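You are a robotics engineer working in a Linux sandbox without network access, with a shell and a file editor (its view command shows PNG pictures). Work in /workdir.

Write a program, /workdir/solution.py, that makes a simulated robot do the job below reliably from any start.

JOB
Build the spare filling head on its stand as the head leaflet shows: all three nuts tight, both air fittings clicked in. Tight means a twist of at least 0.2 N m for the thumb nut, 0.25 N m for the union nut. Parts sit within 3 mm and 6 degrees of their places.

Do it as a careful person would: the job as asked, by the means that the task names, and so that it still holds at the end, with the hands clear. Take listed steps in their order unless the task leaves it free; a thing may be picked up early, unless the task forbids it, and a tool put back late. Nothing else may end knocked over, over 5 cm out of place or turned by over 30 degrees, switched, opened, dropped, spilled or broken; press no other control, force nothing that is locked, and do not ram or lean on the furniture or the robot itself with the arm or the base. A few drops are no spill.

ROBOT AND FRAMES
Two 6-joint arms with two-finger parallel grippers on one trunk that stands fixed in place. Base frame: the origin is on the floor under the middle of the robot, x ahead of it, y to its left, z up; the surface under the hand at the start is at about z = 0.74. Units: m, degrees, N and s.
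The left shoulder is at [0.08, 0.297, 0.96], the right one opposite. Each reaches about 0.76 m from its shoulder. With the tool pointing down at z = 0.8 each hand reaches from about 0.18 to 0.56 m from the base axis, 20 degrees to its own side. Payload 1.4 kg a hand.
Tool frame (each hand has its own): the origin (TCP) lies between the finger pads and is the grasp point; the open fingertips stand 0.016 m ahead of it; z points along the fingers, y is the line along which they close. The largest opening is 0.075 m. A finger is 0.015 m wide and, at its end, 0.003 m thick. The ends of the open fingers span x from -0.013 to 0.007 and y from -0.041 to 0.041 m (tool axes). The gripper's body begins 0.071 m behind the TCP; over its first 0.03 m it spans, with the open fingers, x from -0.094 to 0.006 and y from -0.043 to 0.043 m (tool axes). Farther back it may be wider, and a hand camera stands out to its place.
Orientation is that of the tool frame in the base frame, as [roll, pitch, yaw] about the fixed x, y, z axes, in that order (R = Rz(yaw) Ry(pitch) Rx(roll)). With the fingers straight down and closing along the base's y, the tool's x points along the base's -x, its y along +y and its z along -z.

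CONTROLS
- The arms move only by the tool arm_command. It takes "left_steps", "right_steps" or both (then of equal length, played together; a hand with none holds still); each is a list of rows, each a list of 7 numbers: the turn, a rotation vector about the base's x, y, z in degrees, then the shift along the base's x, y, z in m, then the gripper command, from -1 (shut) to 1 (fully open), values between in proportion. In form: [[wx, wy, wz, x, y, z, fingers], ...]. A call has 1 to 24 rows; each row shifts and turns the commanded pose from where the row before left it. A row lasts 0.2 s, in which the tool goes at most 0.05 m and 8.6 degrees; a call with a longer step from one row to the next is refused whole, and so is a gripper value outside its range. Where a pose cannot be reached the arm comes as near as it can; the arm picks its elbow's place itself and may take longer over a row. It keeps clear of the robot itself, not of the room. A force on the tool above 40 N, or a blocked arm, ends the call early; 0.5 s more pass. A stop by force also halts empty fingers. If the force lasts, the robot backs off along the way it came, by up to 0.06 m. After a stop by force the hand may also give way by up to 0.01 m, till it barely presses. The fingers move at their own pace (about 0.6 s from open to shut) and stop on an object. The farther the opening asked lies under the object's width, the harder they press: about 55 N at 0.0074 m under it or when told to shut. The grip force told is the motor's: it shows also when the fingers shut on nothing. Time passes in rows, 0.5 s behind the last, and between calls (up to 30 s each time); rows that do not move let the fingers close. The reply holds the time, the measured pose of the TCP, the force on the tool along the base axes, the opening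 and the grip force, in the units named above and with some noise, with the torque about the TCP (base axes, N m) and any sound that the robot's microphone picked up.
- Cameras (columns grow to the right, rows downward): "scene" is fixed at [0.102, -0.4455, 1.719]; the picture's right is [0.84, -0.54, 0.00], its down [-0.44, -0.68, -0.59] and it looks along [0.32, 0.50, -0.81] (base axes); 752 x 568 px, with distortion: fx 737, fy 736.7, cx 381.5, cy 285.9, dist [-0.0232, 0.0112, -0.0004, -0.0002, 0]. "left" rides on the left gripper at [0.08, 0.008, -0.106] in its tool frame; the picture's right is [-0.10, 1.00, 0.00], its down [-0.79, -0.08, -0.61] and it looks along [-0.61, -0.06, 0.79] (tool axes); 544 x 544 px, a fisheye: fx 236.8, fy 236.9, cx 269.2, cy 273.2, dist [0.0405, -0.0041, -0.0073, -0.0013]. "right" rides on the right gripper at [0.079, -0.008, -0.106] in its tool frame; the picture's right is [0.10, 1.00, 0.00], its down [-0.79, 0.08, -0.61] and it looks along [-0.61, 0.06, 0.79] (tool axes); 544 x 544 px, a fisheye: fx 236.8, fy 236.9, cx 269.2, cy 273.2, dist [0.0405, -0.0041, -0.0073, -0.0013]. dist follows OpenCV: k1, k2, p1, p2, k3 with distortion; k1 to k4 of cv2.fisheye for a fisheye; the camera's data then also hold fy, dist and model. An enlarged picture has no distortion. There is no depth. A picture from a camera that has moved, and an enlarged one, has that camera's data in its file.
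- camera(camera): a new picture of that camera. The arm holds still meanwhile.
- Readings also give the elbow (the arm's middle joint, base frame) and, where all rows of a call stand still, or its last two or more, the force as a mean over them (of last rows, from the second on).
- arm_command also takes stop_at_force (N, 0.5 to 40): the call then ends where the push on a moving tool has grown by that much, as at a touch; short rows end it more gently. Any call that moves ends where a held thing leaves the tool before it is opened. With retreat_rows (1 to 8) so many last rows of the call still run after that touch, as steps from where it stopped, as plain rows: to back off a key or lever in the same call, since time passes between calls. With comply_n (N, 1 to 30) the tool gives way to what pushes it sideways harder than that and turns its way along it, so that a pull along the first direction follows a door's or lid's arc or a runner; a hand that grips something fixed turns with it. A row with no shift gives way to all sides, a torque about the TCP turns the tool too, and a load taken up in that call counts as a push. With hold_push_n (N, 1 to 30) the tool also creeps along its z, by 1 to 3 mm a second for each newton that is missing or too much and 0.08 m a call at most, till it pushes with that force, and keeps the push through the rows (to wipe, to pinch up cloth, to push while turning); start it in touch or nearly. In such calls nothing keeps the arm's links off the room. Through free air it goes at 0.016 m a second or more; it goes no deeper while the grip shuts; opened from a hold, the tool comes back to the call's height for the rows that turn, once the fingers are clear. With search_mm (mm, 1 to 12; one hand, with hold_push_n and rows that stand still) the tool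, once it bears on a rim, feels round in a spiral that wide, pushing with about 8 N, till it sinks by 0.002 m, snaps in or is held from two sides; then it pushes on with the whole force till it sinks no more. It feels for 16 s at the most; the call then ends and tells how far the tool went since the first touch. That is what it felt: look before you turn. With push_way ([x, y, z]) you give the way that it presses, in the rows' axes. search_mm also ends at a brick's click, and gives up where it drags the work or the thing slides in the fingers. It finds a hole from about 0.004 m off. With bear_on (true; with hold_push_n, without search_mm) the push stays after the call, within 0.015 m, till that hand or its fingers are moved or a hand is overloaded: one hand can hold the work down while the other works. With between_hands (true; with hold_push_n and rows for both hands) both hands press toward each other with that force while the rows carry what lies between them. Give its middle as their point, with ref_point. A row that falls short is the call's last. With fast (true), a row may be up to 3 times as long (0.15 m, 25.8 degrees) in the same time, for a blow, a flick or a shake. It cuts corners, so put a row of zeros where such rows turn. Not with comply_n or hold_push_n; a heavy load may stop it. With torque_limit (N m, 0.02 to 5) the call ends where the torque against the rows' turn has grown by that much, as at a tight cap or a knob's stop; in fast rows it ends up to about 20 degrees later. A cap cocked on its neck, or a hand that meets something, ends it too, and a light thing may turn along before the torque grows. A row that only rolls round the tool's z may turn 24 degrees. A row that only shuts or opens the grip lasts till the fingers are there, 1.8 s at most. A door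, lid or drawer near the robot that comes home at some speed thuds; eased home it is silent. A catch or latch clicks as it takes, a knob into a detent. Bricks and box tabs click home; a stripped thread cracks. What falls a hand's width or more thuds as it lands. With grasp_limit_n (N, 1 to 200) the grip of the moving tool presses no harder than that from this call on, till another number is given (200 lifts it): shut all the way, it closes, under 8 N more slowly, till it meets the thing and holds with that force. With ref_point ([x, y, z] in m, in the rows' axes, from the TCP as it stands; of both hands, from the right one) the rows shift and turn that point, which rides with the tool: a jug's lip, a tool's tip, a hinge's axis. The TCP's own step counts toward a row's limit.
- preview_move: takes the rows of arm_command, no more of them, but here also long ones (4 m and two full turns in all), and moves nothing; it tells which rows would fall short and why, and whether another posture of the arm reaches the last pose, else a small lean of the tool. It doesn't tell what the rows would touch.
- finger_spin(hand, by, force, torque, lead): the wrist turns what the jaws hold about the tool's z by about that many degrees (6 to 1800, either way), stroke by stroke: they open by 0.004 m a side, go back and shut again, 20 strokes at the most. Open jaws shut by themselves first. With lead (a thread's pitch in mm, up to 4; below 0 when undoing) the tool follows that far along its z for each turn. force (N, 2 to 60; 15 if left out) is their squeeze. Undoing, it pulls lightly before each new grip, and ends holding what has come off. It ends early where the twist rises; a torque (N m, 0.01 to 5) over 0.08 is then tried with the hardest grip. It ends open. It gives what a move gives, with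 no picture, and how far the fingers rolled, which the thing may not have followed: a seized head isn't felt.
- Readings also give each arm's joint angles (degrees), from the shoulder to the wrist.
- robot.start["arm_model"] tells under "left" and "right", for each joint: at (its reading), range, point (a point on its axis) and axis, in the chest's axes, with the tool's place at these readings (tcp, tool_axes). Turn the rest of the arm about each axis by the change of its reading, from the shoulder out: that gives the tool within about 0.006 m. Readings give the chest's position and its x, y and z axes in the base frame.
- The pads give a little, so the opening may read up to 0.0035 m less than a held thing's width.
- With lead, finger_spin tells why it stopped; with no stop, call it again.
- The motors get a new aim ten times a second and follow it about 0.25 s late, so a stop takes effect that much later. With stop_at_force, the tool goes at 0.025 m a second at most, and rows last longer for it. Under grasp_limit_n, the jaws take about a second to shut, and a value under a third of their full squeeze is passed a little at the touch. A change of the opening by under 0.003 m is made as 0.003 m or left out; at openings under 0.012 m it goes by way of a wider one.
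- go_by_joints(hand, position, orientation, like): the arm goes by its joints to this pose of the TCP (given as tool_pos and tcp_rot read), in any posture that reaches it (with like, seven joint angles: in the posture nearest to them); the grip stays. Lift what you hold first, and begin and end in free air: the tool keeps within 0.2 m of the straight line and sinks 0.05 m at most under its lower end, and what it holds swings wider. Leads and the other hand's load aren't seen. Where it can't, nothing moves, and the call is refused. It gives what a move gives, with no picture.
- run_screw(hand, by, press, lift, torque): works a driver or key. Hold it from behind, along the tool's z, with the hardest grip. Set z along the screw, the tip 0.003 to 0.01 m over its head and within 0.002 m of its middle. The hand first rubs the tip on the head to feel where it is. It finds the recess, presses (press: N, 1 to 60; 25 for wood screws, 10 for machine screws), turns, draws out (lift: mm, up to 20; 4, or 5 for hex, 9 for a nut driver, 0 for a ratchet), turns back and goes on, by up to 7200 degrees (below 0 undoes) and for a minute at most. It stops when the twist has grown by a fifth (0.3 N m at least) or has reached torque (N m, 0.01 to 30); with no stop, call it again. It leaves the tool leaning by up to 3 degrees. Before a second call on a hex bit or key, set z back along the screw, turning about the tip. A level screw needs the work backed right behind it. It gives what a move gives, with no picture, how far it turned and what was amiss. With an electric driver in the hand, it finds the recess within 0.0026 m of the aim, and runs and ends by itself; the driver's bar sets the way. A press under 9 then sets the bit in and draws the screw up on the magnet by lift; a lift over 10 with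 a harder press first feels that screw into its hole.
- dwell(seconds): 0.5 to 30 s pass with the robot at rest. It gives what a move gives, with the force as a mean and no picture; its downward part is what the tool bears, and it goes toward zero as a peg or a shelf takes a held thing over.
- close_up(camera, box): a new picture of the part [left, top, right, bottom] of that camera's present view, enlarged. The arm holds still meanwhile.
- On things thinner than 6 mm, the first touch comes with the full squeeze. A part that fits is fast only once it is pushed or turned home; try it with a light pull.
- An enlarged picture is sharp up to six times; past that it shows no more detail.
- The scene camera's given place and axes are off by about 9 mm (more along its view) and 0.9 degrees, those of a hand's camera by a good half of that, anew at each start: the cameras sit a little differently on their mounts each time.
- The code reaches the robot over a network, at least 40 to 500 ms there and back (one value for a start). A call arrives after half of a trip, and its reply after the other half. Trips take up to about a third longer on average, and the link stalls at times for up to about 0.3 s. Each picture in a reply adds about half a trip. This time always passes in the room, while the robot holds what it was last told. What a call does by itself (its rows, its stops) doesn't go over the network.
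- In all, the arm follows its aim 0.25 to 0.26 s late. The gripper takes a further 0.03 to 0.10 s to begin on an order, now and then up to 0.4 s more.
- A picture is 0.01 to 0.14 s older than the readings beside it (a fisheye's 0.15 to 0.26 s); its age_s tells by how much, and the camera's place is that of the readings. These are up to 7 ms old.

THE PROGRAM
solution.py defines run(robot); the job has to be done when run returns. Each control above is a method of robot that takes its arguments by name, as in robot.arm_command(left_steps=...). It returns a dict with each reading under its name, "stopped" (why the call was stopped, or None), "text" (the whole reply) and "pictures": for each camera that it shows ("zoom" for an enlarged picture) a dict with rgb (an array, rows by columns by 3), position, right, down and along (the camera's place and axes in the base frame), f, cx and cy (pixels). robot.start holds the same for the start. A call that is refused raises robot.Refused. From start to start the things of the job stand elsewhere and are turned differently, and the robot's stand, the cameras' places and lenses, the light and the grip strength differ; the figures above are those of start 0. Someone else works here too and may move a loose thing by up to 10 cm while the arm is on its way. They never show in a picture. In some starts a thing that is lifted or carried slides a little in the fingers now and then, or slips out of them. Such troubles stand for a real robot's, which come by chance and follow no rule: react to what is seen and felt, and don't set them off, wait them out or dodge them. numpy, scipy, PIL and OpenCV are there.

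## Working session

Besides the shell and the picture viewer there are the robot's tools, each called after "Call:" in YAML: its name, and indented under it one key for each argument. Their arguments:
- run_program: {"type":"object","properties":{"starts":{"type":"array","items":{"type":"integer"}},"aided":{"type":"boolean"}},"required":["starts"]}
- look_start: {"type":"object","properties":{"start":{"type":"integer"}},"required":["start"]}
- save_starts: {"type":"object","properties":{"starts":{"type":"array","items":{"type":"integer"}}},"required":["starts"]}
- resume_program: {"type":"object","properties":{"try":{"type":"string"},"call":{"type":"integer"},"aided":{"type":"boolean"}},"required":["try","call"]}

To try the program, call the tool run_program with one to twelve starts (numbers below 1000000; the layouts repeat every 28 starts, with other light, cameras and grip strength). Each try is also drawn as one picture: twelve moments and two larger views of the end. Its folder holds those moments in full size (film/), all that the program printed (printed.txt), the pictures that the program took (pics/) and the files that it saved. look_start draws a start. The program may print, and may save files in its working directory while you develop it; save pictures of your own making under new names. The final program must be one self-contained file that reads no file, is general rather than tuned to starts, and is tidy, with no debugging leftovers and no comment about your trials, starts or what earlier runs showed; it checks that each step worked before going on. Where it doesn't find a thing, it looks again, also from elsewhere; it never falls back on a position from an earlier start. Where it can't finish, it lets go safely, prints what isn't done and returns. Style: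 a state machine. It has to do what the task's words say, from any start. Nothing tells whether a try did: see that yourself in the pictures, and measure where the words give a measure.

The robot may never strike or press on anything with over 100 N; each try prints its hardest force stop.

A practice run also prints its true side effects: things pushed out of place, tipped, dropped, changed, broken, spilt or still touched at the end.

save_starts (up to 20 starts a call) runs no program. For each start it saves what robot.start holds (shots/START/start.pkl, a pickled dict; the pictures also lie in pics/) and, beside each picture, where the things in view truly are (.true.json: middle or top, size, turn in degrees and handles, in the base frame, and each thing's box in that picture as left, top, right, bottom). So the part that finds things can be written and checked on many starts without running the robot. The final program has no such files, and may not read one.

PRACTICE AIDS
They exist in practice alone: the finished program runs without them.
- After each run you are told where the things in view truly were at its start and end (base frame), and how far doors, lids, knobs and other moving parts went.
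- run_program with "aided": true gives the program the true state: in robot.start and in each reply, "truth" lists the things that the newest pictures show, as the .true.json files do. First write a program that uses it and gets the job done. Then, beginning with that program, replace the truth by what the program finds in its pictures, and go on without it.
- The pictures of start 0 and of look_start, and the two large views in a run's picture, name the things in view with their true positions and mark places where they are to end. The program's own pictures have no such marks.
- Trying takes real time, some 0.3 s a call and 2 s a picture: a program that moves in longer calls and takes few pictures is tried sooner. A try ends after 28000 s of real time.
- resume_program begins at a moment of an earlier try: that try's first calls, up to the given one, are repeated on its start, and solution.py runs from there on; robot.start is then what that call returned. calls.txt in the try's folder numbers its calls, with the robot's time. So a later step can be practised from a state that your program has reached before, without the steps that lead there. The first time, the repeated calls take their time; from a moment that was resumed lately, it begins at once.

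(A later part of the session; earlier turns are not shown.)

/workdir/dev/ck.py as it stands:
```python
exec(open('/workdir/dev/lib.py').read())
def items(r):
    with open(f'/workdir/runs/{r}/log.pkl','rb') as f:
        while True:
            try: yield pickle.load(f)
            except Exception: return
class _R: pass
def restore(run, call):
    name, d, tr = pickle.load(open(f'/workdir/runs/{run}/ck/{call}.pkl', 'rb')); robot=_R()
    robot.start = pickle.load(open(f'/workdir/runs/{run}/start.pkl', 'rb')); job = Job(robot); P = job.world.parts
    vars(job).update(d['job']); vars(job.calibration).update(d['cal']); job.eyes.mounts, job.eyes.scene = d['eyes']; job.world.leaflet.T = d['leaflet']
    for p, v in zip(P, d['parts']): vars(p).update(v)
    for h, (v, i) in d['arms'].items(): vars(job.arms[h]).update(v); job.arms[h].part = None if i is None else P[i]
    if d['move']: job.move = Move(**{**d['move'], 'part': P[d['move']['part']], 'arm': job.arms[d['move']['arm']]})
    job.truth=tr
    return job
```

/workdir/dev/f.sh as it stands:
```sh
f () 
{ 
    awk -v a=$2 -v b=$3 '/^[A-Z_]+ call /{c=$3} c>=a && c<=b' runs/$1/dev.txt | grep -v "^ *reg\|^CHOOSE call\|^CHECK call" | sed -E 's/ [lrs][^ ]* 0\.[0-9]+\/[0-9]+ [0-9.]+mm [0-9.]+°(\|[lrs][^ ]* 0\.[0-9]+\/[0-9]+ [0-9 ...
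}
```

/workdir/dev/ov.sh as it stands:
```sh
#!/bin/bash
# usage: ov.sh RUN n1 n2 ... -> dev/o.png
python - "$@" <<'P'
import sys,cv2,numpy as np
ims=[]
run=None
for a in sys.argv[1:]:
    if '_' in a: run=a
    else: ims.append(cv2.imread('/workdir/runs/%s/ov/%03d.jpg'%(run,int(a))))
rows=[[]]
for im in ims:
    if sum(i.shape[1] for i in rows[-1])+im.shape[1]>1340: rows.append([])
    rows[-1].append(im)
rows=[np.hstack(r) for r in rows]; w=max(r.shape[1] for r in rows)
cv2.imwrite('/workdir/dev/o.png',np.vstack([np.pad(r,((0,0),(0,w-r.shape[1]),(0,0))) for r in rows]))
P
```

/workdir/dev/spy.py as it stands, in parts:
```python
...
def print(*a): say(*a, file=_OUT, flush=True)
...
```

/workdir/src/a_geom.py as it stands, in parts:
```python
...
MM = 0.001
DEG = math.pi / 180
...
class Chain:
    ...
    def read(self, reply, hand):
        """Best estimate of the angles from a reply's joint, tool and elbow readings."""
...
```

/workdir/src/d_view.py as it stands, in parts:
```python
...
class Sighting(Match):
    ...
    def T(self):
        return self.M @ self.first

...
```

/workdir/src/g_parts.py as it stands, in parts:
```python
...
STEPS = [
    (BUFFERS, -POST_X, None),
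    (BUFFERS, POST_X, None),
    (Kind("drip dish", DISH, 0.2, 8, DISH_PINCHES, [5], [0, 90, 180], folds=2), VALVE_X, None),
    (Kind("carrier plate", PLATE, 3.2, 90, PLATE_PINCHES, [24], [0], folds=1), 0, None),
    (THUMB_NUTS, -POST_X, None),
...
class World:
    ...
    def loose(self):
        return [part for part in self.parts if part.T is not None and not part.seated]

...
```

View /workdir/dev/o.png

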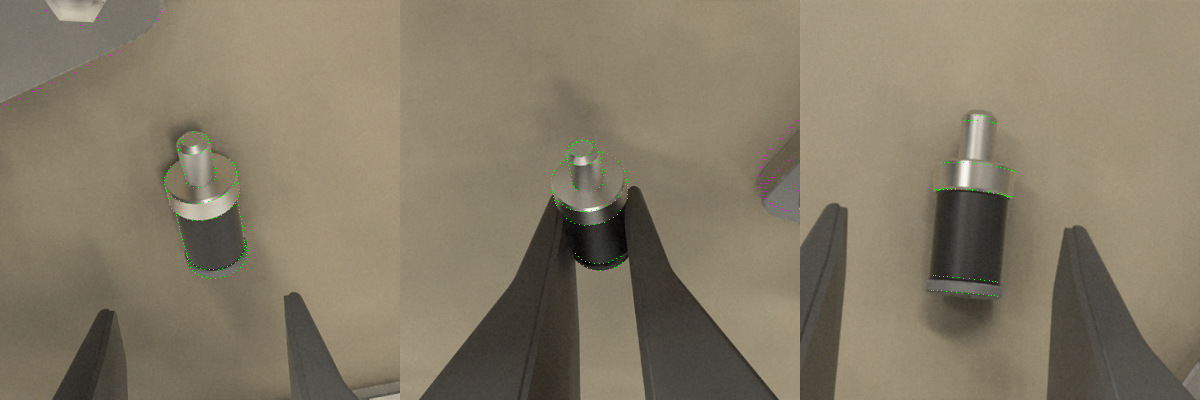

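```bash
cd /workdir; grep -n "found" runs/044_start21/dev.txt | cut -c1-700; dev/ov.sh 044_start21 97 98 99 100 101; cat > /tmp/a.py <<'E'
exec(open('/workdir/dev/ck.py').read())
job=restore('044_start25',1226); P=job.planner; W=job.world; a=job.arm; m=job.move; p=m.part
print(a.hand,(a.q/DEG).round(1),(a.T[:3,3]/MM).round(),a.T[:3,2].round(2),m.final,m.setbacks,(m.goal[:3,3]/MM).round(), 'mate',(a.mate.q/DEG).round())
print([ (q.kind.name,(q.middle/MM).round()) for q in W.loose()])
E
python /tmp/a.py; . dev/f.sh;  f 044_start25 1185 1226 200 | tail -22
```

```text
4:  found 9 plate 86 [-10, -198, 8] | liner 83 [-153, 8, 51] | dish 96 [360, 166, 9] | cylinder 68 [211, -31, 24] | gasket 91 [290, -159, 10] | eye 67 [-259, 123, 23] | nut 92 [415, -97, 10] | nut 91 [344, -93, 10] | buffer 80 [277, -8, 6] | buffer 74 [-301, 152, 6] | body 55 [470, 131, 39] | stem 50 [19, 108, 49] | gripper 58 [-221, -195, 40] | nut 56 [-46, -102, 17] | spring 52 [230, 104, 13] | fitting 57 [-343, -52, 8][0.08, 1.0, -0.02] | fitting 50 [-348, -152, 7][0.93, -0.36, -0.02] MISSING []
11:  found 9 plate 86 [-10, -198, 8] | liner 80 [-153, 8, 51] | dish 102 [359, 166, 9] | cylinder 69 [210, -32, 24] | gasket 92 [290, -160, 10] | eye 65 [-259, 124, 23] | nut 93 [414, -97, 10] | nut 90 [344, -93, 10] | buffer 85 [272, 81, 6] | buffer 71 [-301, 152, 6] | body 52 [470, 131, 39] | stem 52 [19, 108, 49] | gripper 60 [-221, -195, 40] | nut 56 [-46, -102, 17] | spring 52 [231, 104, 13] | fitting 55 [-343, -52, 8][0.08, 1.0, -0.02] | fitting 50 [-347, -153, 7][0.94, -0.35, -0.02] MISSING []
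506:  found 9 gripper 62 [-217, -192, 42][-0.12, -0.09, 0.99] | fitting 56 [-343, -52, 8][0.07, 1.0, -0.02] | fitting 50 [-347, -152, 7][0.93, -0.37, -0.02] MISSING []
514:  found 9 gripper 61 [-218, -192, 42][-0.12, -0.08, 0.99] | fitting 55 [-343, -52, 8][0.07, 1.0, -0.02] | fitting 52 [-347, -152, 7][0.94, -0.34, -0.02] MISSING []
right [ 64.2  67.9 -33.5   8.6   4.1  -0.9] [-176. -143.   41.] [-0.71  0.28 -0.65] False 2 [-171. -151.   10.] mate [ 88. -40.  35.  75.  -0.   0.]
[('black air fitting', array([-182., -141.,   32.])), ('blue air fitting', array([-223., -230.,    8.]))]
  checked #108 cap gripper sup 0.47 0.58/668 off [-0.45  1.96  0.53] [ 1.24  0.07 -1.05] 
REACH call 1189 t 1985.2 cpu 295 black air fitting right stage [  73. -210.    7.] cost 9.3T tilt 49
  eye_on #109 True sup 0.83 1.08/268 [-5.51 -3.14  2.5 ] [ 0.77  0.83 -1.76] 
GRASP call 1195 t 2005.4 cpu 296
   settle right True [-10.72  -3.23   5.73] -> [ 0.36  0.31 -1.5 ] [-0.3  -0.13  0.19] 4.1s
   settle right False [  0.36   0.31 -13.5 ] -> [ 0.39  0.07 -4.05] [-0.3  -0.13  0.11] 8.8s
   settle right False [  0.74   0.13 -15.17] -> [ -5.63   2.19 -10.61] [ 1.02  1.43 -0.35] 13.6s
  eye_on #110 True sup 0.78 1.05/270 [-0.01  1.31  0.29] [ 0.06  0.06 -0.25] 
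   settle right False [ -5.62   3.51 -10.33] -> [-1.65  2.59 -0.91] [ 0.3  -0.12 -0.44] 12.5s
   fingers [  0 200] 12.0 56.4
CARRY call 1226 t 2050.4 cpu 296
CARRY: no free way for the right arm
RECOVER call 1226 t 2050.4 cpu 297
CARRY call 1226 t 2050.4 cpu 297
CARRY: no free way for the right arm
RECOVER call 1226 t 2050.4 cpu 297
CARRY call 1226 t 2050.4 cpu 297
```

View /workdir/dev/o.png

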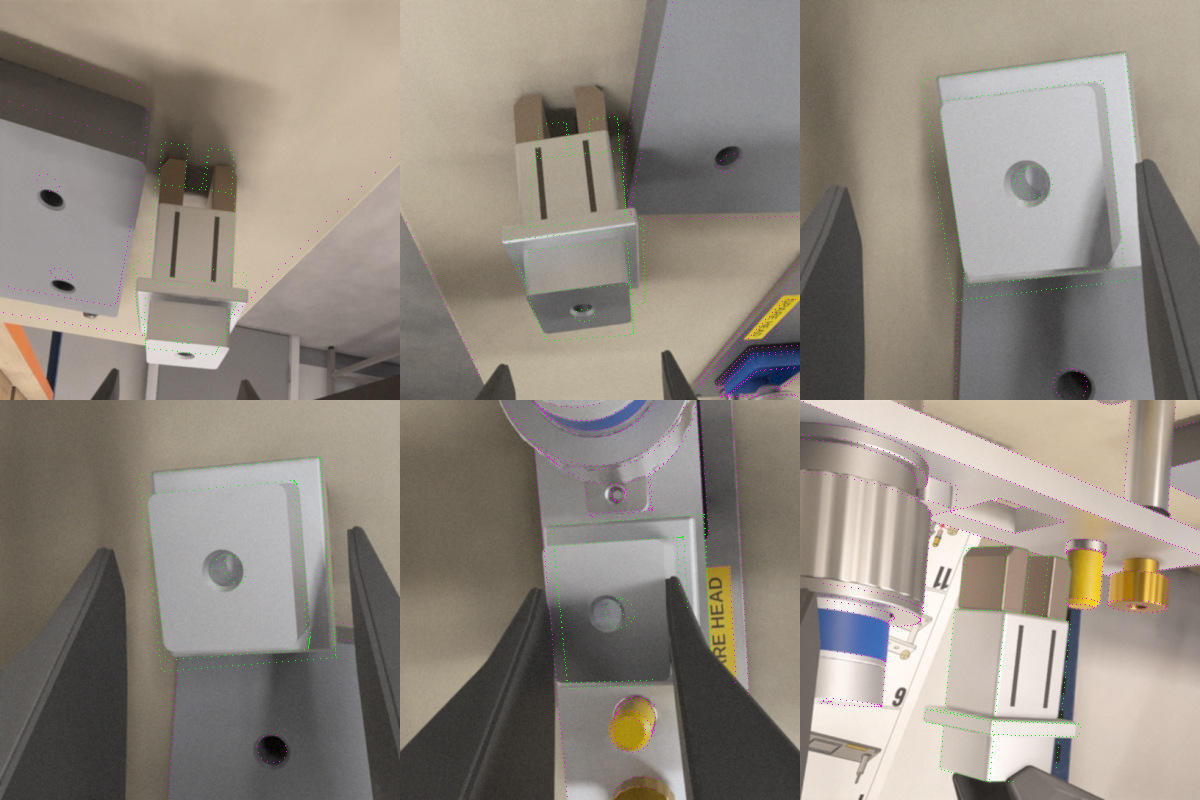

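```bash
cd /workdir; cat src/i_find.py
```

```text
# --------------------------------------------------------------------------
# Finding the loose parts, however they lie
# --------------------------------------------------------------------------

class Chart:
    """The views from one place, projected from there onto the table's plane."""
    STEP, CORNER, SIZE = 1.25 * MM, (-560 * MM, -320 * MM), (976, 592)

    def __init__(self, views, bodies):
        self.eye = views[0].eye.astype(np.float32)
        points = self.points()
        self.cover, self.paint = np.zeros(points.shape[:2], np.float32), np.zeros(points.shape[:2], np.uint8)
        self.add([*bodies, *views[0].screens])
        tone, detail = None, np.zeros(points.shape[:2], np.float32)
        for view in views:
            pixels = view.pixels(points).astype(np.float32)
            down, right = np.gradient(pixels, axis=(0, 1))
            fine = np.sqrt(abs(right[..., 0] * down[..., 1] - right[..., 1] * down[..., 0]))
            fine *= view.lens.covers(pixels, 4)
            layer = sample(view.tone, cv2.resize(pixels, self.SIZE))
            tone, better = layer if tone is None else tone, fine > detail
            if better.any():
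                layer += np.median((tone[::2, ::2] - layer[::2, ::2])[better][::7], 0)
                cv2.copyTo(layer, cv2.resize(better.astype(np.uint8), self.SIZE), tone)
            detail = np.maximum(detail, fine)
        self.weight = np.clip(cv2.erode(detail, np.ones((3, 3))) - 0.7, 0, 1)
        bare = (self.paint == BEIGE) & (self.weight > 0)
        self.codes = PALETTE.codes(tone - np.median(tone[::2, ::2][bare | ~bare.any()], 0))
        self.edges = [cv2.GaussianBlur(edge_field(tone, shrink), (0, 0), 0.6) for shrink in (1, 2)]

    def points(self):
        """The table's points under every second pixel."""
        xs, ys = (low + (np.arange(0, size, 2) + 0.5) * self.STEP for low, size in zip(self.CORNER, self.SIZE))
        return np.stack([*np.meshgrid(xs, ys), np.zeros((len(ys), len(xs)))], -1)

    def add(self, bodies):
        """Notes what these bodies hide, and the paint that they show."""
        rays = unit(self.points() - self.eye)
        depth, paint, _ = (found.reshape(self.cover.shape) for found in cast(bodies, self.eye, rays.reshape(-1, 3)))
        height = self.eye[2] + depth * rays[..., 2]
        first = height > self.cover - 0.1 * MM
        self.cover[first], self.paint[first] = height[first], paint[first]

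    def locate(self, x, y, z):
        """For some points: their pixels, their indices in the whole and the halved chart, and how well they show."""
        stretch = self.eye[2] / np.maximum(self.eye[2] - z, 0.02)
        pixels = [np.clip((eye - low + (along - eye) * stretch) / self.STEP, 0, size - 1)
                  for along, eye, low, size in zip((x, y), self.eye, self.CORNER, self.SIZE)]
        columns, rows = ((along + 0.5).astype(np.int32) for along in pixels)
        cells = (rows >> 1) * self.cover.shape[1] + (columns >> 1)
        uncovered = self.cover.take(cells) < z + 3 * MM
        return pixels, rows * self.SIZE[0] + columns, cells, self.weight.take(cells) * uncovered

    def paints_agree(self, points, paints):
        _, spots, cells, weight = self.locate(*points)
        return PALETTE.evidence(self.codes.take(spots), paints, self.paint.take(cells)), weight

    def edges_agree(self, points, along, rough):
        pixels, _, _, weight = self.locate(*points)
        x, y = (along[k] * (points[2] - self.eye[2]) - (points[k] - self.eye[k]) * along[2] for k in (0, 1))
        field = cv2.remap(self.edges[rough], *[(p + 0.5) / (1 + rough) - 0.5 for p in pixels], cv2.INTER_LINEAR)
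        return (field[..., 0] * (y * y - x * x) - field[..., 1] * 2 * x * y) / (x * x + y * y + 1e-12), weight


class Template:
    """Edge and paint samples of a kind of part, as seen from all round."""
    COUNT = 64

    def __init__(self, kind):
        self.kind, shape = kind, kind.shape
        share = (np.arange(120 if kind.folds else 18) + 0.5) / (120 if kind.folds else 18)
        polar, turn = (np.arccos(1 - 2 * share), np.arange(120) * 2.39996) if kind.folds else (share * math.pi, 0)
        self.looks = np.stack([np.sin(polar) * np.cos(turn), np.sin(polar) * np.sin(turn), np.cos(polar)], 1)
        edges, spots, paints = [], [], []
        for look in self.looks:
            eye = shape.middle + 0.45 * look
            rows = shape.edges(eye, shape.radius / 12)
            rows = rows[in_sight(rows[:, :3], eye, [Body(shape, pose())])]
            length = np.linalg.norm(np.cross(rows[:, 3:], look), axis=1).cumsum()
            edges.append(rows[np.searchsorted(length, np.linspace(0, length[-1], self.COUNT, endpoint=False))].T)
            rays = unit(RANDOM.uniform(shape.low, shape.high, (12 * self.COUNT, 3)) - eye)
            depth, paint = shape.cast(eye, rays)
            met = np.resize(np.flatnonzero(np.isfinite(depth)), self.COUNT)
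            spots.append((eye + rays[met] * depth[met, None]).T)
            paints.append(paint[met])
        self.edges, self.spots, self.paints = np.float32(edges), np.float32(spots), np.array(paints)
        telling = np.where(np.isin(self.paints, (STEEL, DARK)), 1, 3)
        self.paint = np.bincount(self.paints.ravel(), telling.ravel()).argmax()

    def agreement(self, chart, poses, rough):
        """For each pose, the sums of how well edges and paints agree with a chart, and of their weights."""
        some = slice(None, None, 3 if rough else 1)
        look = np.einsum("pij,pi->pj", poses[:, :3, :3], chart.eye - poses[:, :3, 3]) - self.kind.shape.middle
        if not self.kind.folds:
            poses = poses @ hinge(2, np.arctan2(look[:, 1], look[:, 0]))
            look[:, 0] = np.hypot(look[:, 0], look[:, 1])
        nearest = (look @ self.looks.T).argmax(1)
        R, shift, rows = np.float32(poses[:, :3, :3]), np.float32(poses[:, :3, 3:]), self.edges[nearest, :, some]
        points, along, spots = (np.ascontiguousarray(array.swapaxes(0, 1)) for array in (
            R @ rows[:, :3] + shift, R @ rows[:, 3:], R @ self.spots[nearest, :, some] + shift))
        edge, edge_weight = chart.edges_agree(points, along, rough)
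        paint, paint_weight = chart.paints_agree(spots, self.paints[nearest, some])
        return np.stack([edge * edge_weight, paint * paint_weight, edge_weight, paint_weight]).mean(2)

    def marks(self, charts, poses, rough=False):
        """For each pose: how well edges agree, how well paints agree, and in how many charts' worth it shows."""
        sums, middles = np.zeros((4, len(poses))), apply_each(poses, self.kind.shape.middle[None])[:, 0]
        weights = np.array([chart.weight.take(chart.locate(*middles.T)[2]) for chart in charts])
        for chart, weight in zip(charts, weights):
            near = np.flatnonzero(weight > 0.2)
            for batch in np.array_split(near, 1 + len(near) // 1000) if len(near) else ():
                sums[:, batch] += self.agreement(chart, poses[batch], rough)
        return np.vstack([sums[:2] / (0.8 * sums[2:] + 0.17 * weights.sum(0) + 0.25), sums[2]])

    def scores(self, charts, poses, rough=False):
        return np.array([1, 0.4, 0]) @ self.marks(charts, poses, rough)


class Finder:
    """Searches charts for the parts whose places are unknown."""
    SURE, LIKELY, LEAST = 0.62, 0.5, 0.38

    def __init__(self, world):
        self.world, self.template = world, functools.cache(Template)
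        self.charts, self.refuted, self.former = [], [], []

    def chart(self, views):
        self.charts.append(Chart(views, [self.world.surroundings, self.world.leaflet, *self.world.fixed()]))

    def levels(self, cells):
        """Heights of the known surfaces over some cells: under the carrier plate's level, and on it."""
        eye = EZ * 100
        rays = unit(cells - eye)
        for floor, roof in ((-MM, 0.05), (0.095, 0.105)):
            bodies = [body for body in self.world.bodies() if body.shape in SHELVES and body.middle[2] < roof]
            height = eye[2] + cast(bodies, eye, rays.reshape(-1, 3))[0].reshape(rays.shape[:-1]) * rays[..., 2]
            yield np.where((floor < height) & (height < roof), height, -1)

    def places(self, step, paint, height, around):
        """Points on the known surfaces near which the charts show this paint at this height."""
        cells, places = self.world.grid(step), []
        for level in self.levels(cells):
            points, shown, seen = cells + EZ * level[..., None], 0, 0
            for chart in self.charts:
                evidence, weight = chart.paints_agree(np.moveaxis(points + EZ * height, -1, 0), paint)
                shown, seen = shown + weight * (evidence > 0.15), seen + weight
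            near = ndimage.maximum_filter(shown > 0.45 * seen + 0.1, 1 + 2 * int(around / step))
            places.append(points[near & (level > -1)])
        return np.vstack(places)

    def seeds(self, kind, rest):
        """The most promising poses of a kind of part that rests in this way, from a coarse grid."""
        step, upright, template = max(3 * MM, kind.shape.radius / 14), abs(rest[2, 2]) > 0.99, self.template(kind)
        size, poses, scores = np.ptp(apply(rest, kind.points), axis=0), [], []
        places = self.places(step, template.paint, 0.8 * size[2], size[:2].min() / (2 if upright else 4))
        period = 360 / (kind.folds or 360) if upright else 360
        for turn in np.arange(0, period, 15 if kind.shape.radius < 0.1 else 10):
            tried = np.tile(hinge(2, turn * DEG) @ rest, (len(places), 1, 1))
            tried[:, :3, 3] += places
            score = template.scores(self.charts, tried, True)
            best = np.argsort(-score)[:60]
            poses, scores = poses + list(tried[best]), scores + list(score[best])
        poses, scores, chosen = np.reshape(poses, (-1, 4, 4)), np.array(scores), []
        while len(chosen) < 16 and np.isfinite(scores).any():
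            chosen.append(scores.argmax())
            scores[kind.apart(poses, poses[chosen[-1]]) < 2.5 * step] = -np.inf
        return poses[chosen]

    def climb(self, kind, poses, size, free):
        """Improves poses by random steps of about this size: along the table, or in all ways if free."""
        template, count = self.template(kind), 16
        scale = np.array([1, 1, 0.6 * free, *np.array([free, free, 1]) * 1.3 / kind.shape.radius])
        for share in np.geomspace(size, 0.4 * MM, 14 if free else 9):
            steps = RANDOM.normal(size=(len(poses) * count, 6)) * scale * share
            steps[::count] = 0
            tried = np.repeat(poses, count, 0)
            middles = apply_each(tried, kind.shape.middle[None])[:, 0] + steps[:, :3]
            tried[:, :3, :3] = Rotation.from_rotvec(steps[:, 3:]).as_matrix() @ tried[:, :3, :3]
            tried[:, :3, 3] = middles - tried[:, :3, :3] @ kind.shape.middle
            if free:
                tried[:, 2, 3] = np.maximum(tried[:, 2, 3], -(tried[:, 2, :3] @ kind.points.T).min(1))
            scores = template.scores(self.charts, tried).reshape(-1, count)
            poses = tried[np.arange(len(poses)) * count + scores.argmax(1)]
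        order = np.argsort(-scores.max(1))
        return poses[order], scores.max(1)[order]

    def best(self, kind, seeds):
        """The pose near these seeds that agrees best with the charts and is not within anything, and its score."""
        if not len(seeds):
            return None, 0
        poses, scores = self.climb(kind, seeds, max(2.5 * MM, kind.shape.radius / 14), False)
        leaning, gains = self.climb(kind, poses[:8], 2.5 * MM, True)
        poses, scores = np.concatenate([poses, leaning]), np.concatenate([scores, gains - 0.06])

        def near(hints):
            return sum(kind.apart(poses, T) < 8 * MM for hinted, T in hints if hinted is kind)

        scores[poses[:, 2, 2] < -0.9] *= 0.9
        scores += np.clip(0.45 - scores, 0, 0.2) * near(self.former) - 0.08 * near(self.refuted)
        scores -= near([(twin.kind, twin.T) for twin in self.world.loose()])
        for index in np.argsort(-scores):
            points = apply(poses[index], kind.points)
            if clearance(points[None], np.zeros(len(points)), self.world.bodies(), MM)[0] > -3 * MM:
                return poses[index], scores[index]
        return None, 0

    def accept(self, part, T):
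        part.T = T
        for chart in self.charts:
            chart.add([part])

    def search(self):
        """Places the missing parts, the plain cases and the large parts first."""
        parts = sorted(self.world.parts, key=lambda part: -part.shape.radius)
        for thorough, part in itertools.product((False, True), parts):
            kind, upset = part.kind, any(twin.handled for twin in parts if twin.kind is part.kind)
            if part.T is None and (thorough or not (upset or kind.click or self.template(kind).paint == STEEL)):
                seeds = [*self.seeds(kind, kind.rests[0]), *[T for hinted, T in self.former if hinted is kind]]
                T, score = self.best(kind, np.array(seeds))
                if thorough and (upset or score < self.LIKELY):
                    seeds += [T for rest in kind.rests[1:] for T in self.seeds(kind, rest)]
                    T, score = self.best(kind, np.array(seeds))
                if score > (self.LEAST if thorough else self.SURE):
                    self.accept(part, T)

    def gone(self, views):
        """The loose parts whose places these views show well, and empty."""
        self.charts, gone = [], []
        for view in views:
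            self.chart([view])
        charts = self.charts
        for part in self.world.loose():
            points, others = apply(part.T, part.kind.points), [p for p in self.world.loose() if p is not part]
            self.charts = [chart for chart in charts if chart.locate(*points.T)[3].mean() > 0.45
                           and in_sight(points, chart.eye, others).mean() > 0.8]
            if self.charts and self.climb(part.kind, part.T[None], 2 * MM, False)[1][0] < 0.1:
                gone.append(part)
        self.charts = []
        return gone
```

```bash
cd /workdir; cat > /tmp/cred.py <<'E'
exec(open('/workdir/dev/lib.py').read())
import re,collections
kinds={s[0].name:s[0] for s in STEPS}
stat=collections.defaultdict(list)
for f in sorted(glob.glob('/workdir/runs/0[234]*/dev.txt')):
    if f.split('/')[3]<'028': continue
    kind=None; best=0; worst=None
    for l in open(f):
        m=re.match(r'([A-Z_]+) call (\d+) t \S+ cpu \d+ ?(.*)',l)
        if m:
            st=m[1]; c=m[2]
            if st=='REACH':
                kind=next(k for n,k in kinds.items() if m[3].startswith(n)); best=0
        m=re.match(r'\s+measure #(\d+) .*sup ([\d.]+) (-?[\d.]+)/(\d+) moved',l)
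        if m and kind and st=='INSERT':
            cr=float(m[3])
            if best: stat[kind.name].append((cr/best,cr,best,f.split('/')[3][:3]+f.split('/')[3][9:],m[1]))
            best=max(best,cr)
for n,L in stat.items():
    print(n,len(L),' '.join('%.2f(%.2f %s#%s)'%(r,c,run,k) for r,c,b,run,k in sorted(L)[:7]))
E
python /tmp/cred.py
```

```text
buffer 198 0.50(0.47 04422#11) 0.53(0.50 04422#16) 0.60(0.49 03836#6) 0.61(0.57 04422#14) 0.63(0.59 04422#15) 0.63(0.51 03836#7) 0.65(0.61 04422#12)
drip dish 93 0.85(0.74 03237#21) 0.86(0.89 03241#24) 0.86(0.84 02916#21) 0.88(0.79 0282#26) 0.88(0.92 03241#25) 0.89(0.79 03228#21) 0.90(0.94 03241#23)
carrier plate 95 0.79(0.71 03238#31) 0.81(0.69 03836#44) 0.84(0.71 03236#27) 0.84(0.71 03236#28) 0.86(0.70 03844#25) 0.87(0.74 03836#45) 0.87(0.74 04425#28)
thumb nut 176 0.53(0.49 03236#45) 0.58(0.54 03236#46) 0.61(0.57 03236#47) 0.81(0.85 0283#36) 0.87(0.80 02810#36) 0.88(0.88 0282#38) 0.89(0.87 02916#46)
valve body 153 0.78(0.52 02911#62) 0.78(0.57 03228#49) 0.79(0.58 03228#48) 0.79(0.58 03228#51) 0.82(0.55 03245#54) 0.84(0.61 02812#50) 0.84(0.61 03228#50)
nozzle liner 83 0.80(0.70 03234#61) 0.81(0.72 04421#56) 0.82(0.63 03236#64) 0.84(0.71 02812#56) 0.85(0.72 03847#52) 0.86(0.73 02812#55) 0.86(0.75 03234#60)
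valve stem 88 0.77(0.67 0292#60) 0.80(0.70 0292#61) 0.91(0.67 03237#58) 0.92(0.73 04427#67) 0.94(0.74 04427#66) 0.94(0.74 04427#68) 0.95(0.71 04425#63)
valve gasket 89 0.92(0.80 02815#71) 0.93(0.65 03242#77) 0.93(0.69 03234#73) 0.93(0.85 03245#72) 0.94(0.73 04420#80) 0.94(0.78 0291#63) 0.94(0.82 02815#72)
valve spring 152 0.86(0.62 03844#71) 0.86(0.57 04423#78) 0.87(0.65 0297#81) 0.87(0.59 0291#75) 0.87(0.59 03241#80) 0.87(0.61 03846#68) 0.88(0.63 02916#88)
air cylinder 71 0.92(0.74 04425#87) 0.93(0.64 0285#88) 0.93(0.68 03847#79) 0.93(0.71 03241#86) 0.94(0.66 03846#72) 0.95(0.70 0283#74) 0.95(0.73 0291#84)
union nut 76 0.85(0.66 0285#97) 0.85(0.66 0285#98) 0.87(0.69 02810#81) 0.89(0.72 04426#91) 0.90(0.61 02815#102) 0.90(0.61 0297#96) 0.90(0.70 03844#80)
photo eye 64 0.84(0.64 03236#105) 0.91(0.71 04420#103) 0.92(0.82 03241#101) 0.94(0.74 03245#99) 0.94(0.83 02819#103) 0.95(0.80 0292#103) 0.95(0.80 03242#105)
cap gripper 147 0.87(0.52 02915#112) 0.88(0.56 03237#104) 0.89(0.54 03236#113) 0.89(0.54 03242#112) 0.89(0.57 03237#101) 0.90(0.65 03844#92) 0.90(0.57 04425#106)
black air fitting 78 0.86(0.55 04426#111) 0.91(0.58 04426#110) 0.92(0.65 02911#124) 0.92(0.72 03847#108) 0.93(0.64 02915#117) 0.93(0.64 02915#118) 0.93(0.65 02916#135)
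blue air fitting 73 0.70(0.42 03238#123) 0.80(0.74 03833#96) 0.82(0.75 03833#97) 0.86(0.63 03245#122) 0.86(0.63 03831#93) 0.88(0.81 0292#127) 0.89(0.82 0292#129)
```

```bash
cd /workdir; grep -n -B8 -A16 "measure #45 " runs/032_start36/dev.txt | sed -E 's/ [lrs][^ ]* 0\.[0-9]+\/[0-9]+ [0-9.]+mm [0-9.]+°(\|[lrs][^ ]* 0\.[0-9]+\/[0-9]+ [0-9.]+mm [0-9.]+°)*//' | cut -c1-220; . dev/f.sh; f 038_start36 122 200 220; dev/ov.sh 032_start36 44 45 46 038_start36 5 6 7
```

```text
193-  measure #41 sup 0.63 0.84/268 moved [-2.23 -2.74 -1.86] [ 0.06 -1.05  0.44] off [-3.57 -7.55 14.67] [-0.95 -0.93  0.  ] true-est [ 0.7 -1.6  0.4] tilt 2 yaw 107 foot 114
194-   settle left False [-1.93 -1.33 -5.35] -> [0.32 2.47 5.38] [ 0.6  -0.23  0.27] 0.9s
195-  measure #42 sup 0.59 0.81/266 moved [-1.65 -1.56 -0.06] [-0.29  0.48  0.08] off [-1.65 -3.14 13.45] [-0.89  0.7   0.  ] true-est [ 0.5 -2.   0.6] tilt 1 yaw 107 foot 113
196-   settle left False [2.06 2.93 4.34] -> [-0.61  1.46  5.5 ] [ 0.56  0.22 -0.13] 3.8s
197-  measure #43 sup 0.67 0.93/310 moved [ 0.44 -0.2  -0.09] [0.65 0.17 0.02] off [ 1.43 -0.61 13.3 ] [ 0.09 -0.05 -0.  ] true-est [ 0.6 -2.4  0.7] tilt 1 yaw 107 foot 114
198-   settle left False [-2.18 -5.47 -4.78] -> [-2.4  -6.57 -6.69] [-1.27  0.87 -0.18] 13.4s
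199-  measure #44 sup 0.65 0.86/321 moved [-1.25 -2.34 -0.22] [0.27 0.99 0.14] off [ 1.39  5.21 25.37] [1.54 0.12 0.  ] true-est [ 0.6 -1.9  0.7] tilt 1 yaw 107 foot 125
200-   settle left False [-1.04 -4.4  -6.45] -> [1.34 3.58 2.53] [ 1.12 -0.37 -0.39] 13.3s
201:  measure #45 sup 0.36 0.49/293 moved [ 0.21 -1.3  -0.46] [-0.14  0.96  0.04] off [-0.94 -4.09 15.93] [-1.26  1.33  0.  ] true-est [ 0.7 -1.1  0.1] tilt 2 yaw 108 foot 116
202-   settle left False [1.33 5.   2.97] -> [-2.05 -1.72  6.19] [ 0.57  0.87 -0.01] 4.1s
203-  measure #46 sup 0.40 0.54/289 moved [0.17 1.05 0.71] [ 0.02 -0.58  0.01] off [ 2.72  3.69 13.43] [-0.55 -1.45  0.  ] true-est [ 0.5 -1.8  0.6] tilt 2 yaw 108 foot 113
204-   settle left False [-0.49 -0.62 -0.41] -> [ 0.58  0.35 10.86] [ 0.84 -0.07 -0.3 ] 4.1s
205-  measure #47 sup 0.34 0.57/277 moved [ 0.41  2.12 -1.58] [ 0.36 -0.05  0.01] off [0.23 2.76 6.46] [-0.48  0.02  0.  ] true-est [-0.2 -1.8  3.6] tilt 0 yaw 108 foot 110
206-RELEASE call 559 t 853.8 cpu 73
207-   fingers [0.04] 37.0 0.1
208-CHECK call 562 t 858.1 cpu 73
209-  checked #48 thumb nut sup 0.63 0.80/216 off [-0.1   1.61  6.69] [-0.15  0.34  0.  ] true-est [ 0.  -1.6  0.4] tilt 0 yaw 108 foot 107
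210-CHOOSE call 565 t 858.1 cpu 74
211-SCREW call 565 t 858.1 cpu 74
212-   stroke l 0.11 9/9 M 0.11  tilt 0 yaw 106 foot 107
213-   fingers [ 0.   35.69] 25.0 32.2
214-   stroke l 0.11 9/9 M 0.11  tilt 0 yaw 17 foot 107
215-   fingers [0.05] 48.0 0.0
216-   fingers [ 0.   35.69] 25.0 32.8
217-   stroke l 0.09 9/9 M 0.09  tilt 0 yaw -72 foot 106
INSERT call 122 t 183.0 cpu 43
  measure #4 sup 0.41 0.62/184 moved [ 0.52 -0.39  8.06] [ 5.7   4.28 -0.29] off [ 0.67 -1.26 55.65] [5.47 3.79 0.  ] true-est [ 2.9 -6.2  5.4] tilt 90 yaw 119 foot 130
   settle left True [ 0.22  0.15 -3.51] -> [ 0.13 -0.18 -0.66] [-0.02 -0.25 -0.02] 1.0s
  measure #5 sup 0.47 0.66/136 moved [-0.7  -1.26  1.04] [ 1.76  1.4  -0.  ] off [-0.8   0.09 42.6 ] [1.78 1.65 0.  ] true-est [ 1.6 -3.9  4.4] tilt 83 yaw 122 foot 116
   settle left True [ 0.97  1.04 -1.73] -> [-0.27 -0.38 -1.58] [-0.13  0.26  0.09] 4.7s
  measure #6 sup 0.34 0.49/118 moved [ 0.25 -2.19  3.57] [3.19 1.04 0.05] off [ 0.58 -0.35 46.02] [3.32 0.78 0.  ] true-est [ 1.3 -2.3  2. ] tilt 81 yaw 123 foot 116
   settle left True [-0.44  1.44 -5.14] -> [-0.18 -0.27 -0.95] [-0.25  0.26  0.03] 6.1s
  measure #7 sup 0.39 0.51/122 moved [ 1.    0.24 -0.3 ] [1.75 2.62 0.01] off [ 1.05  1.79 41.54] [2.   2.36 0.  ] true-est [ 0.7 -2.6  2.5] tilt 78 yaw 124 foot 112
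   settle left True [-0.91 -0.65 -0.67] -> [-0.01 -0.18 -1.71] [-0.33  0.1  -0.08] 5.4s
  measure #8 sup 0.47 0.66/125 moved [-0.13  0.07 -0.49] [2.54 2.58 0.01] off [-0.25  1.66 42.09] [2.86 2.48 0.  ] true-est [ 1.  -2.4  2.9] tilt 75 yaw 126 foot 113
   press [1] [0.] F [-6.7, 0.6, 4.2] off [-0.    0.91 36.25] [ 2.29  2.52 -0.  ] true-est [ 0.7 -2.7  5.8] tilt 75 yaw 126 foot 110
   press [3] [0.6] F [-5.6, 0.7, 5.2] off [-0.51  1.58 36.55] [1.81 2.57 0.  ] true-est [ 1.2 -2.4  5.5] tilt 74 yaw 126 foot 110
   press [5] [1.6] F [3.5, -0.4, 11.5] off [ 1.1   1.51 35.43] [2.22 2.34 0.  ] true-est [-0.3 -3.3  6.6] tilt 75 yaw 126 foot 110
   settle left True [-0.05 -1.17 -4.09] -> [-0.12 -0.31 -0.86] [-0.06  0.11  0.15] 3.0s
  measure #9 sup 0.49 0.60/178 moved [ 0.32 -0.39 -0.22] [3.8  0.73 0.06] off [ 0.47  1.43 41.53] [ 3.86  0.62 -0.  ] true-est [ 0.5 -3.   3.5] tilt 71 yaw 127 foot 113
   press [1] [0.] F [-7.8, -0.1, 2.6] off [ 0.35  0.58 36.14] [3.23 0.67 0.  ] true-est [ 0.6 -2.2  5.9] tilt 71 yaw 127 foot 110
   press [3] [0.6] F [-5.2, 0.4, 5.3] off [ 1.25  0.71 35.96] [ 3.12  0.68 -0.  ] true-est [-0.3 -2.4  6. ] tilt 71 yaw 127 foot 110
   press [5] [1.6] F [0.5, -0.1, 9.3] off [-0.82  1.05 35.14] [ 2.93 -0.18 -0.  ] true-est [ 1.8 -2.7  6.9] tilt 70 yaw 128 foot 110
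   settle left True [-0.43 -1.3  -3.55] -> [0.   0.01 0.96] [-0.09  0.18 -0.12] 7.3s
  measure #10 sup 0.48 0.64/177 moved [-0.34 -1.49  0.11] [ 0.81 -0.59  0.01] off [-0.19 -0.29 40.02] [ 0.91 -0.78  0.  ] true-est [ 1.3 -2.6  3. ] tilt 68 yaw 129 foot 111
   settle left True [0.28 1.46 0.84] -> [-0.23  0.14  0.57] [ 0.23 -0.2   0.05] 10.4s
  measure #11 sup 0.43 0.56/190 moved [-1.16  0.3   0.08] [ 0.46 -0.44  0.12] off [-0.79  1.39 40.37] [ 0.23 -0.25  0.  ] true-est [ 0.8 -2.4  2.6] tilt 67 yaw 129 foot 111
   settle left False [ 0.89 -0.23  0.49] -> [-0.04 -2.43 -0.38] [-0.61  1.34 -0.29] 10.6s
  measure #12 sup 0.46 0.61/196 moved [ 0.4  -0.42 -0.29] [ 1.46 -2.75  0.26] off [ 0.83  3.32 40.97] [ 2.08 -4.09 -0.  ] true-est [ 0.6 -2.1  3. ] tilt 67 yaw 129 foot 112
   settle left True [-0.74 -2.17 -0.1 ] -> [ 0.31 -0.11 -0.01] [-0.34 -0.16  0.1 ] 7.2s
  measure #13 sup 0.49 0.63/195 moved [-0.45 -0.43 -0.16] [ 1.14 -1.6   0.12] off [-0.51  0.95 40.72] [ 1.48 -1.44  0.  ] true-est [ 0.7 -2.8  2.3] tilt 68 yaw 129 foot 112
   press [1] [0.] F [-7.8, 1.1, 3.4] off [-0.37  0.39 36.43] [ 0.99 -1.39 -0.  ] true-est [ 0.5 -2.3  5.6] tilt 68 yaw 129 foot 111
   press [3] [0.6] F [-0.7, -0.7, 7.7] off [-1.36  1.47 35.98] [ 0.97 -1.42  0.  ] true-est [ 1.5 -3.4  6. ] tilt 67 yaw 129 foot 111
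   press [5] [1.6] F [1.7, 0.3, 10.2] off [ 0.53  1.26 35.26] [ 0.99 -1.55  0.  ] true-est [-0.4 -3.2  6.7] tilt 67 yaw 128 foot 111
   settle left False [-1.56 -5.82 -2.76] -> [-0.08 -0.29  1.01] [ 0.21  0.05 -0.22] 9.8s
  measure #14 sup 0.43 0.60/222 moved [ 0.61 -1.34  0.12] [ 0.31 -0.35  0.02] off [ 0.83  0.03 40.  ] [ 0.1 -0.4  0. ] true-est [ 1.2 -2.   2. ] tilt 67 yaw 129 foot 111
   settle left False [-0.7   1.13  0.87] -> [-0.11 -3.53  0.38] [-0.76  0.4  -0.2 ] 11.7s
  measure #15 sup 0.42 0.61/225 moved [ 0.8  -1.08 -0.87] [-0.06  0.25 -0.04] off [ 1.01  3.59 39.62] [ 0.7  -0.15  0.  ] true-est [ 1.  -2.5  2.4] tilt 68 yaw 128 foot 111
   settle left False [-0.89 -2.45  1.25] -> [ -1.56 -10.14   5.14] [-1.96  0.15  0.06] 3.1s
  measure #16 sup 0.48 0.69/210 moved [-0.42  0.55 -0.06] [ 0.39 -0.04  0.03] off [ 1.27 11.88 35.67] [ 2.35 -0.19  0.  ] true-est [ 0.8 -1.6  3.3] tilt 69 yaw 128 foot 108
   settle left False [ -1.04 -13.53   2.74] -> [ -1.21 -10.03   4.63] [-2.2   0.27 -0.02] 5.9s
  measure #17 sup 0.48 0.64/189 moved [-0.19  0.06 -0.55] [0.   0.26 0.01] off [ 1.11 11.25 35.68] [ 2.2  -0.02  0.  ] true-est [ 0.9 -2.   3.3] tilt 69 yaw 128 foot 108
   settle left False [ -2.15 -17.47  -3.78] -> [ -2.3  -12.87   6.32] [-2.49  0.28  0.05] 6.3s
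  measure #18 sup 0.48 0.63/190 moved [-0.6  -0.69 -0.4 ] [0.03 0.13 0.01] off [ 1.8  13.33 34.14] [ 2.52 -0.15  0.  ] true-est [ 1.2 -2.1  2.9] tilt 69 yaw 128 foot 106
   settle left False [ -2.54 -17.13  -0.1 ] -> [-3.21 -9.81  6.79] [-2.24  0.22  0.14] 2.0s
  measure #19 sup 0.51 0.71/182 moved [-1.72  1.06  0.8 ] [ 1.71 -2.51  0.14] off [ 1.87 12.21 34.89] [ 3.96 -2.72  0.  ] true-est [ 1.4 -2.8  3.1] tilt 69 yaw 127 foot 107
   press [1] [0.] F [8.0, 0.8, 8.5] off [ 1.65 14.42 32.74] [ 4.22 -2.72 -0.  ] true-est [ 1.6 -5.   5.3] tilt 69 yaw 127 foot 107
   press [2] [0.] F [1.7, 2.1, 15.3] off [ 2.74 13.91 27.01] [ 4.56 -0.97  0.  ] true-est [ 0.4 -3.4 11. ] tilt 69 yaw 126 foot 108
   press [5] [0.6] F [0.1, 1.2, 7.5] off [ 0.89 12.72 -3.03] [ 2.76 -0.34 -0.  ] true-est [ 0.1  2.6 14. ] tilt 11 yaw 128 foot 86
INSERT: the buffer has missed its seat
```

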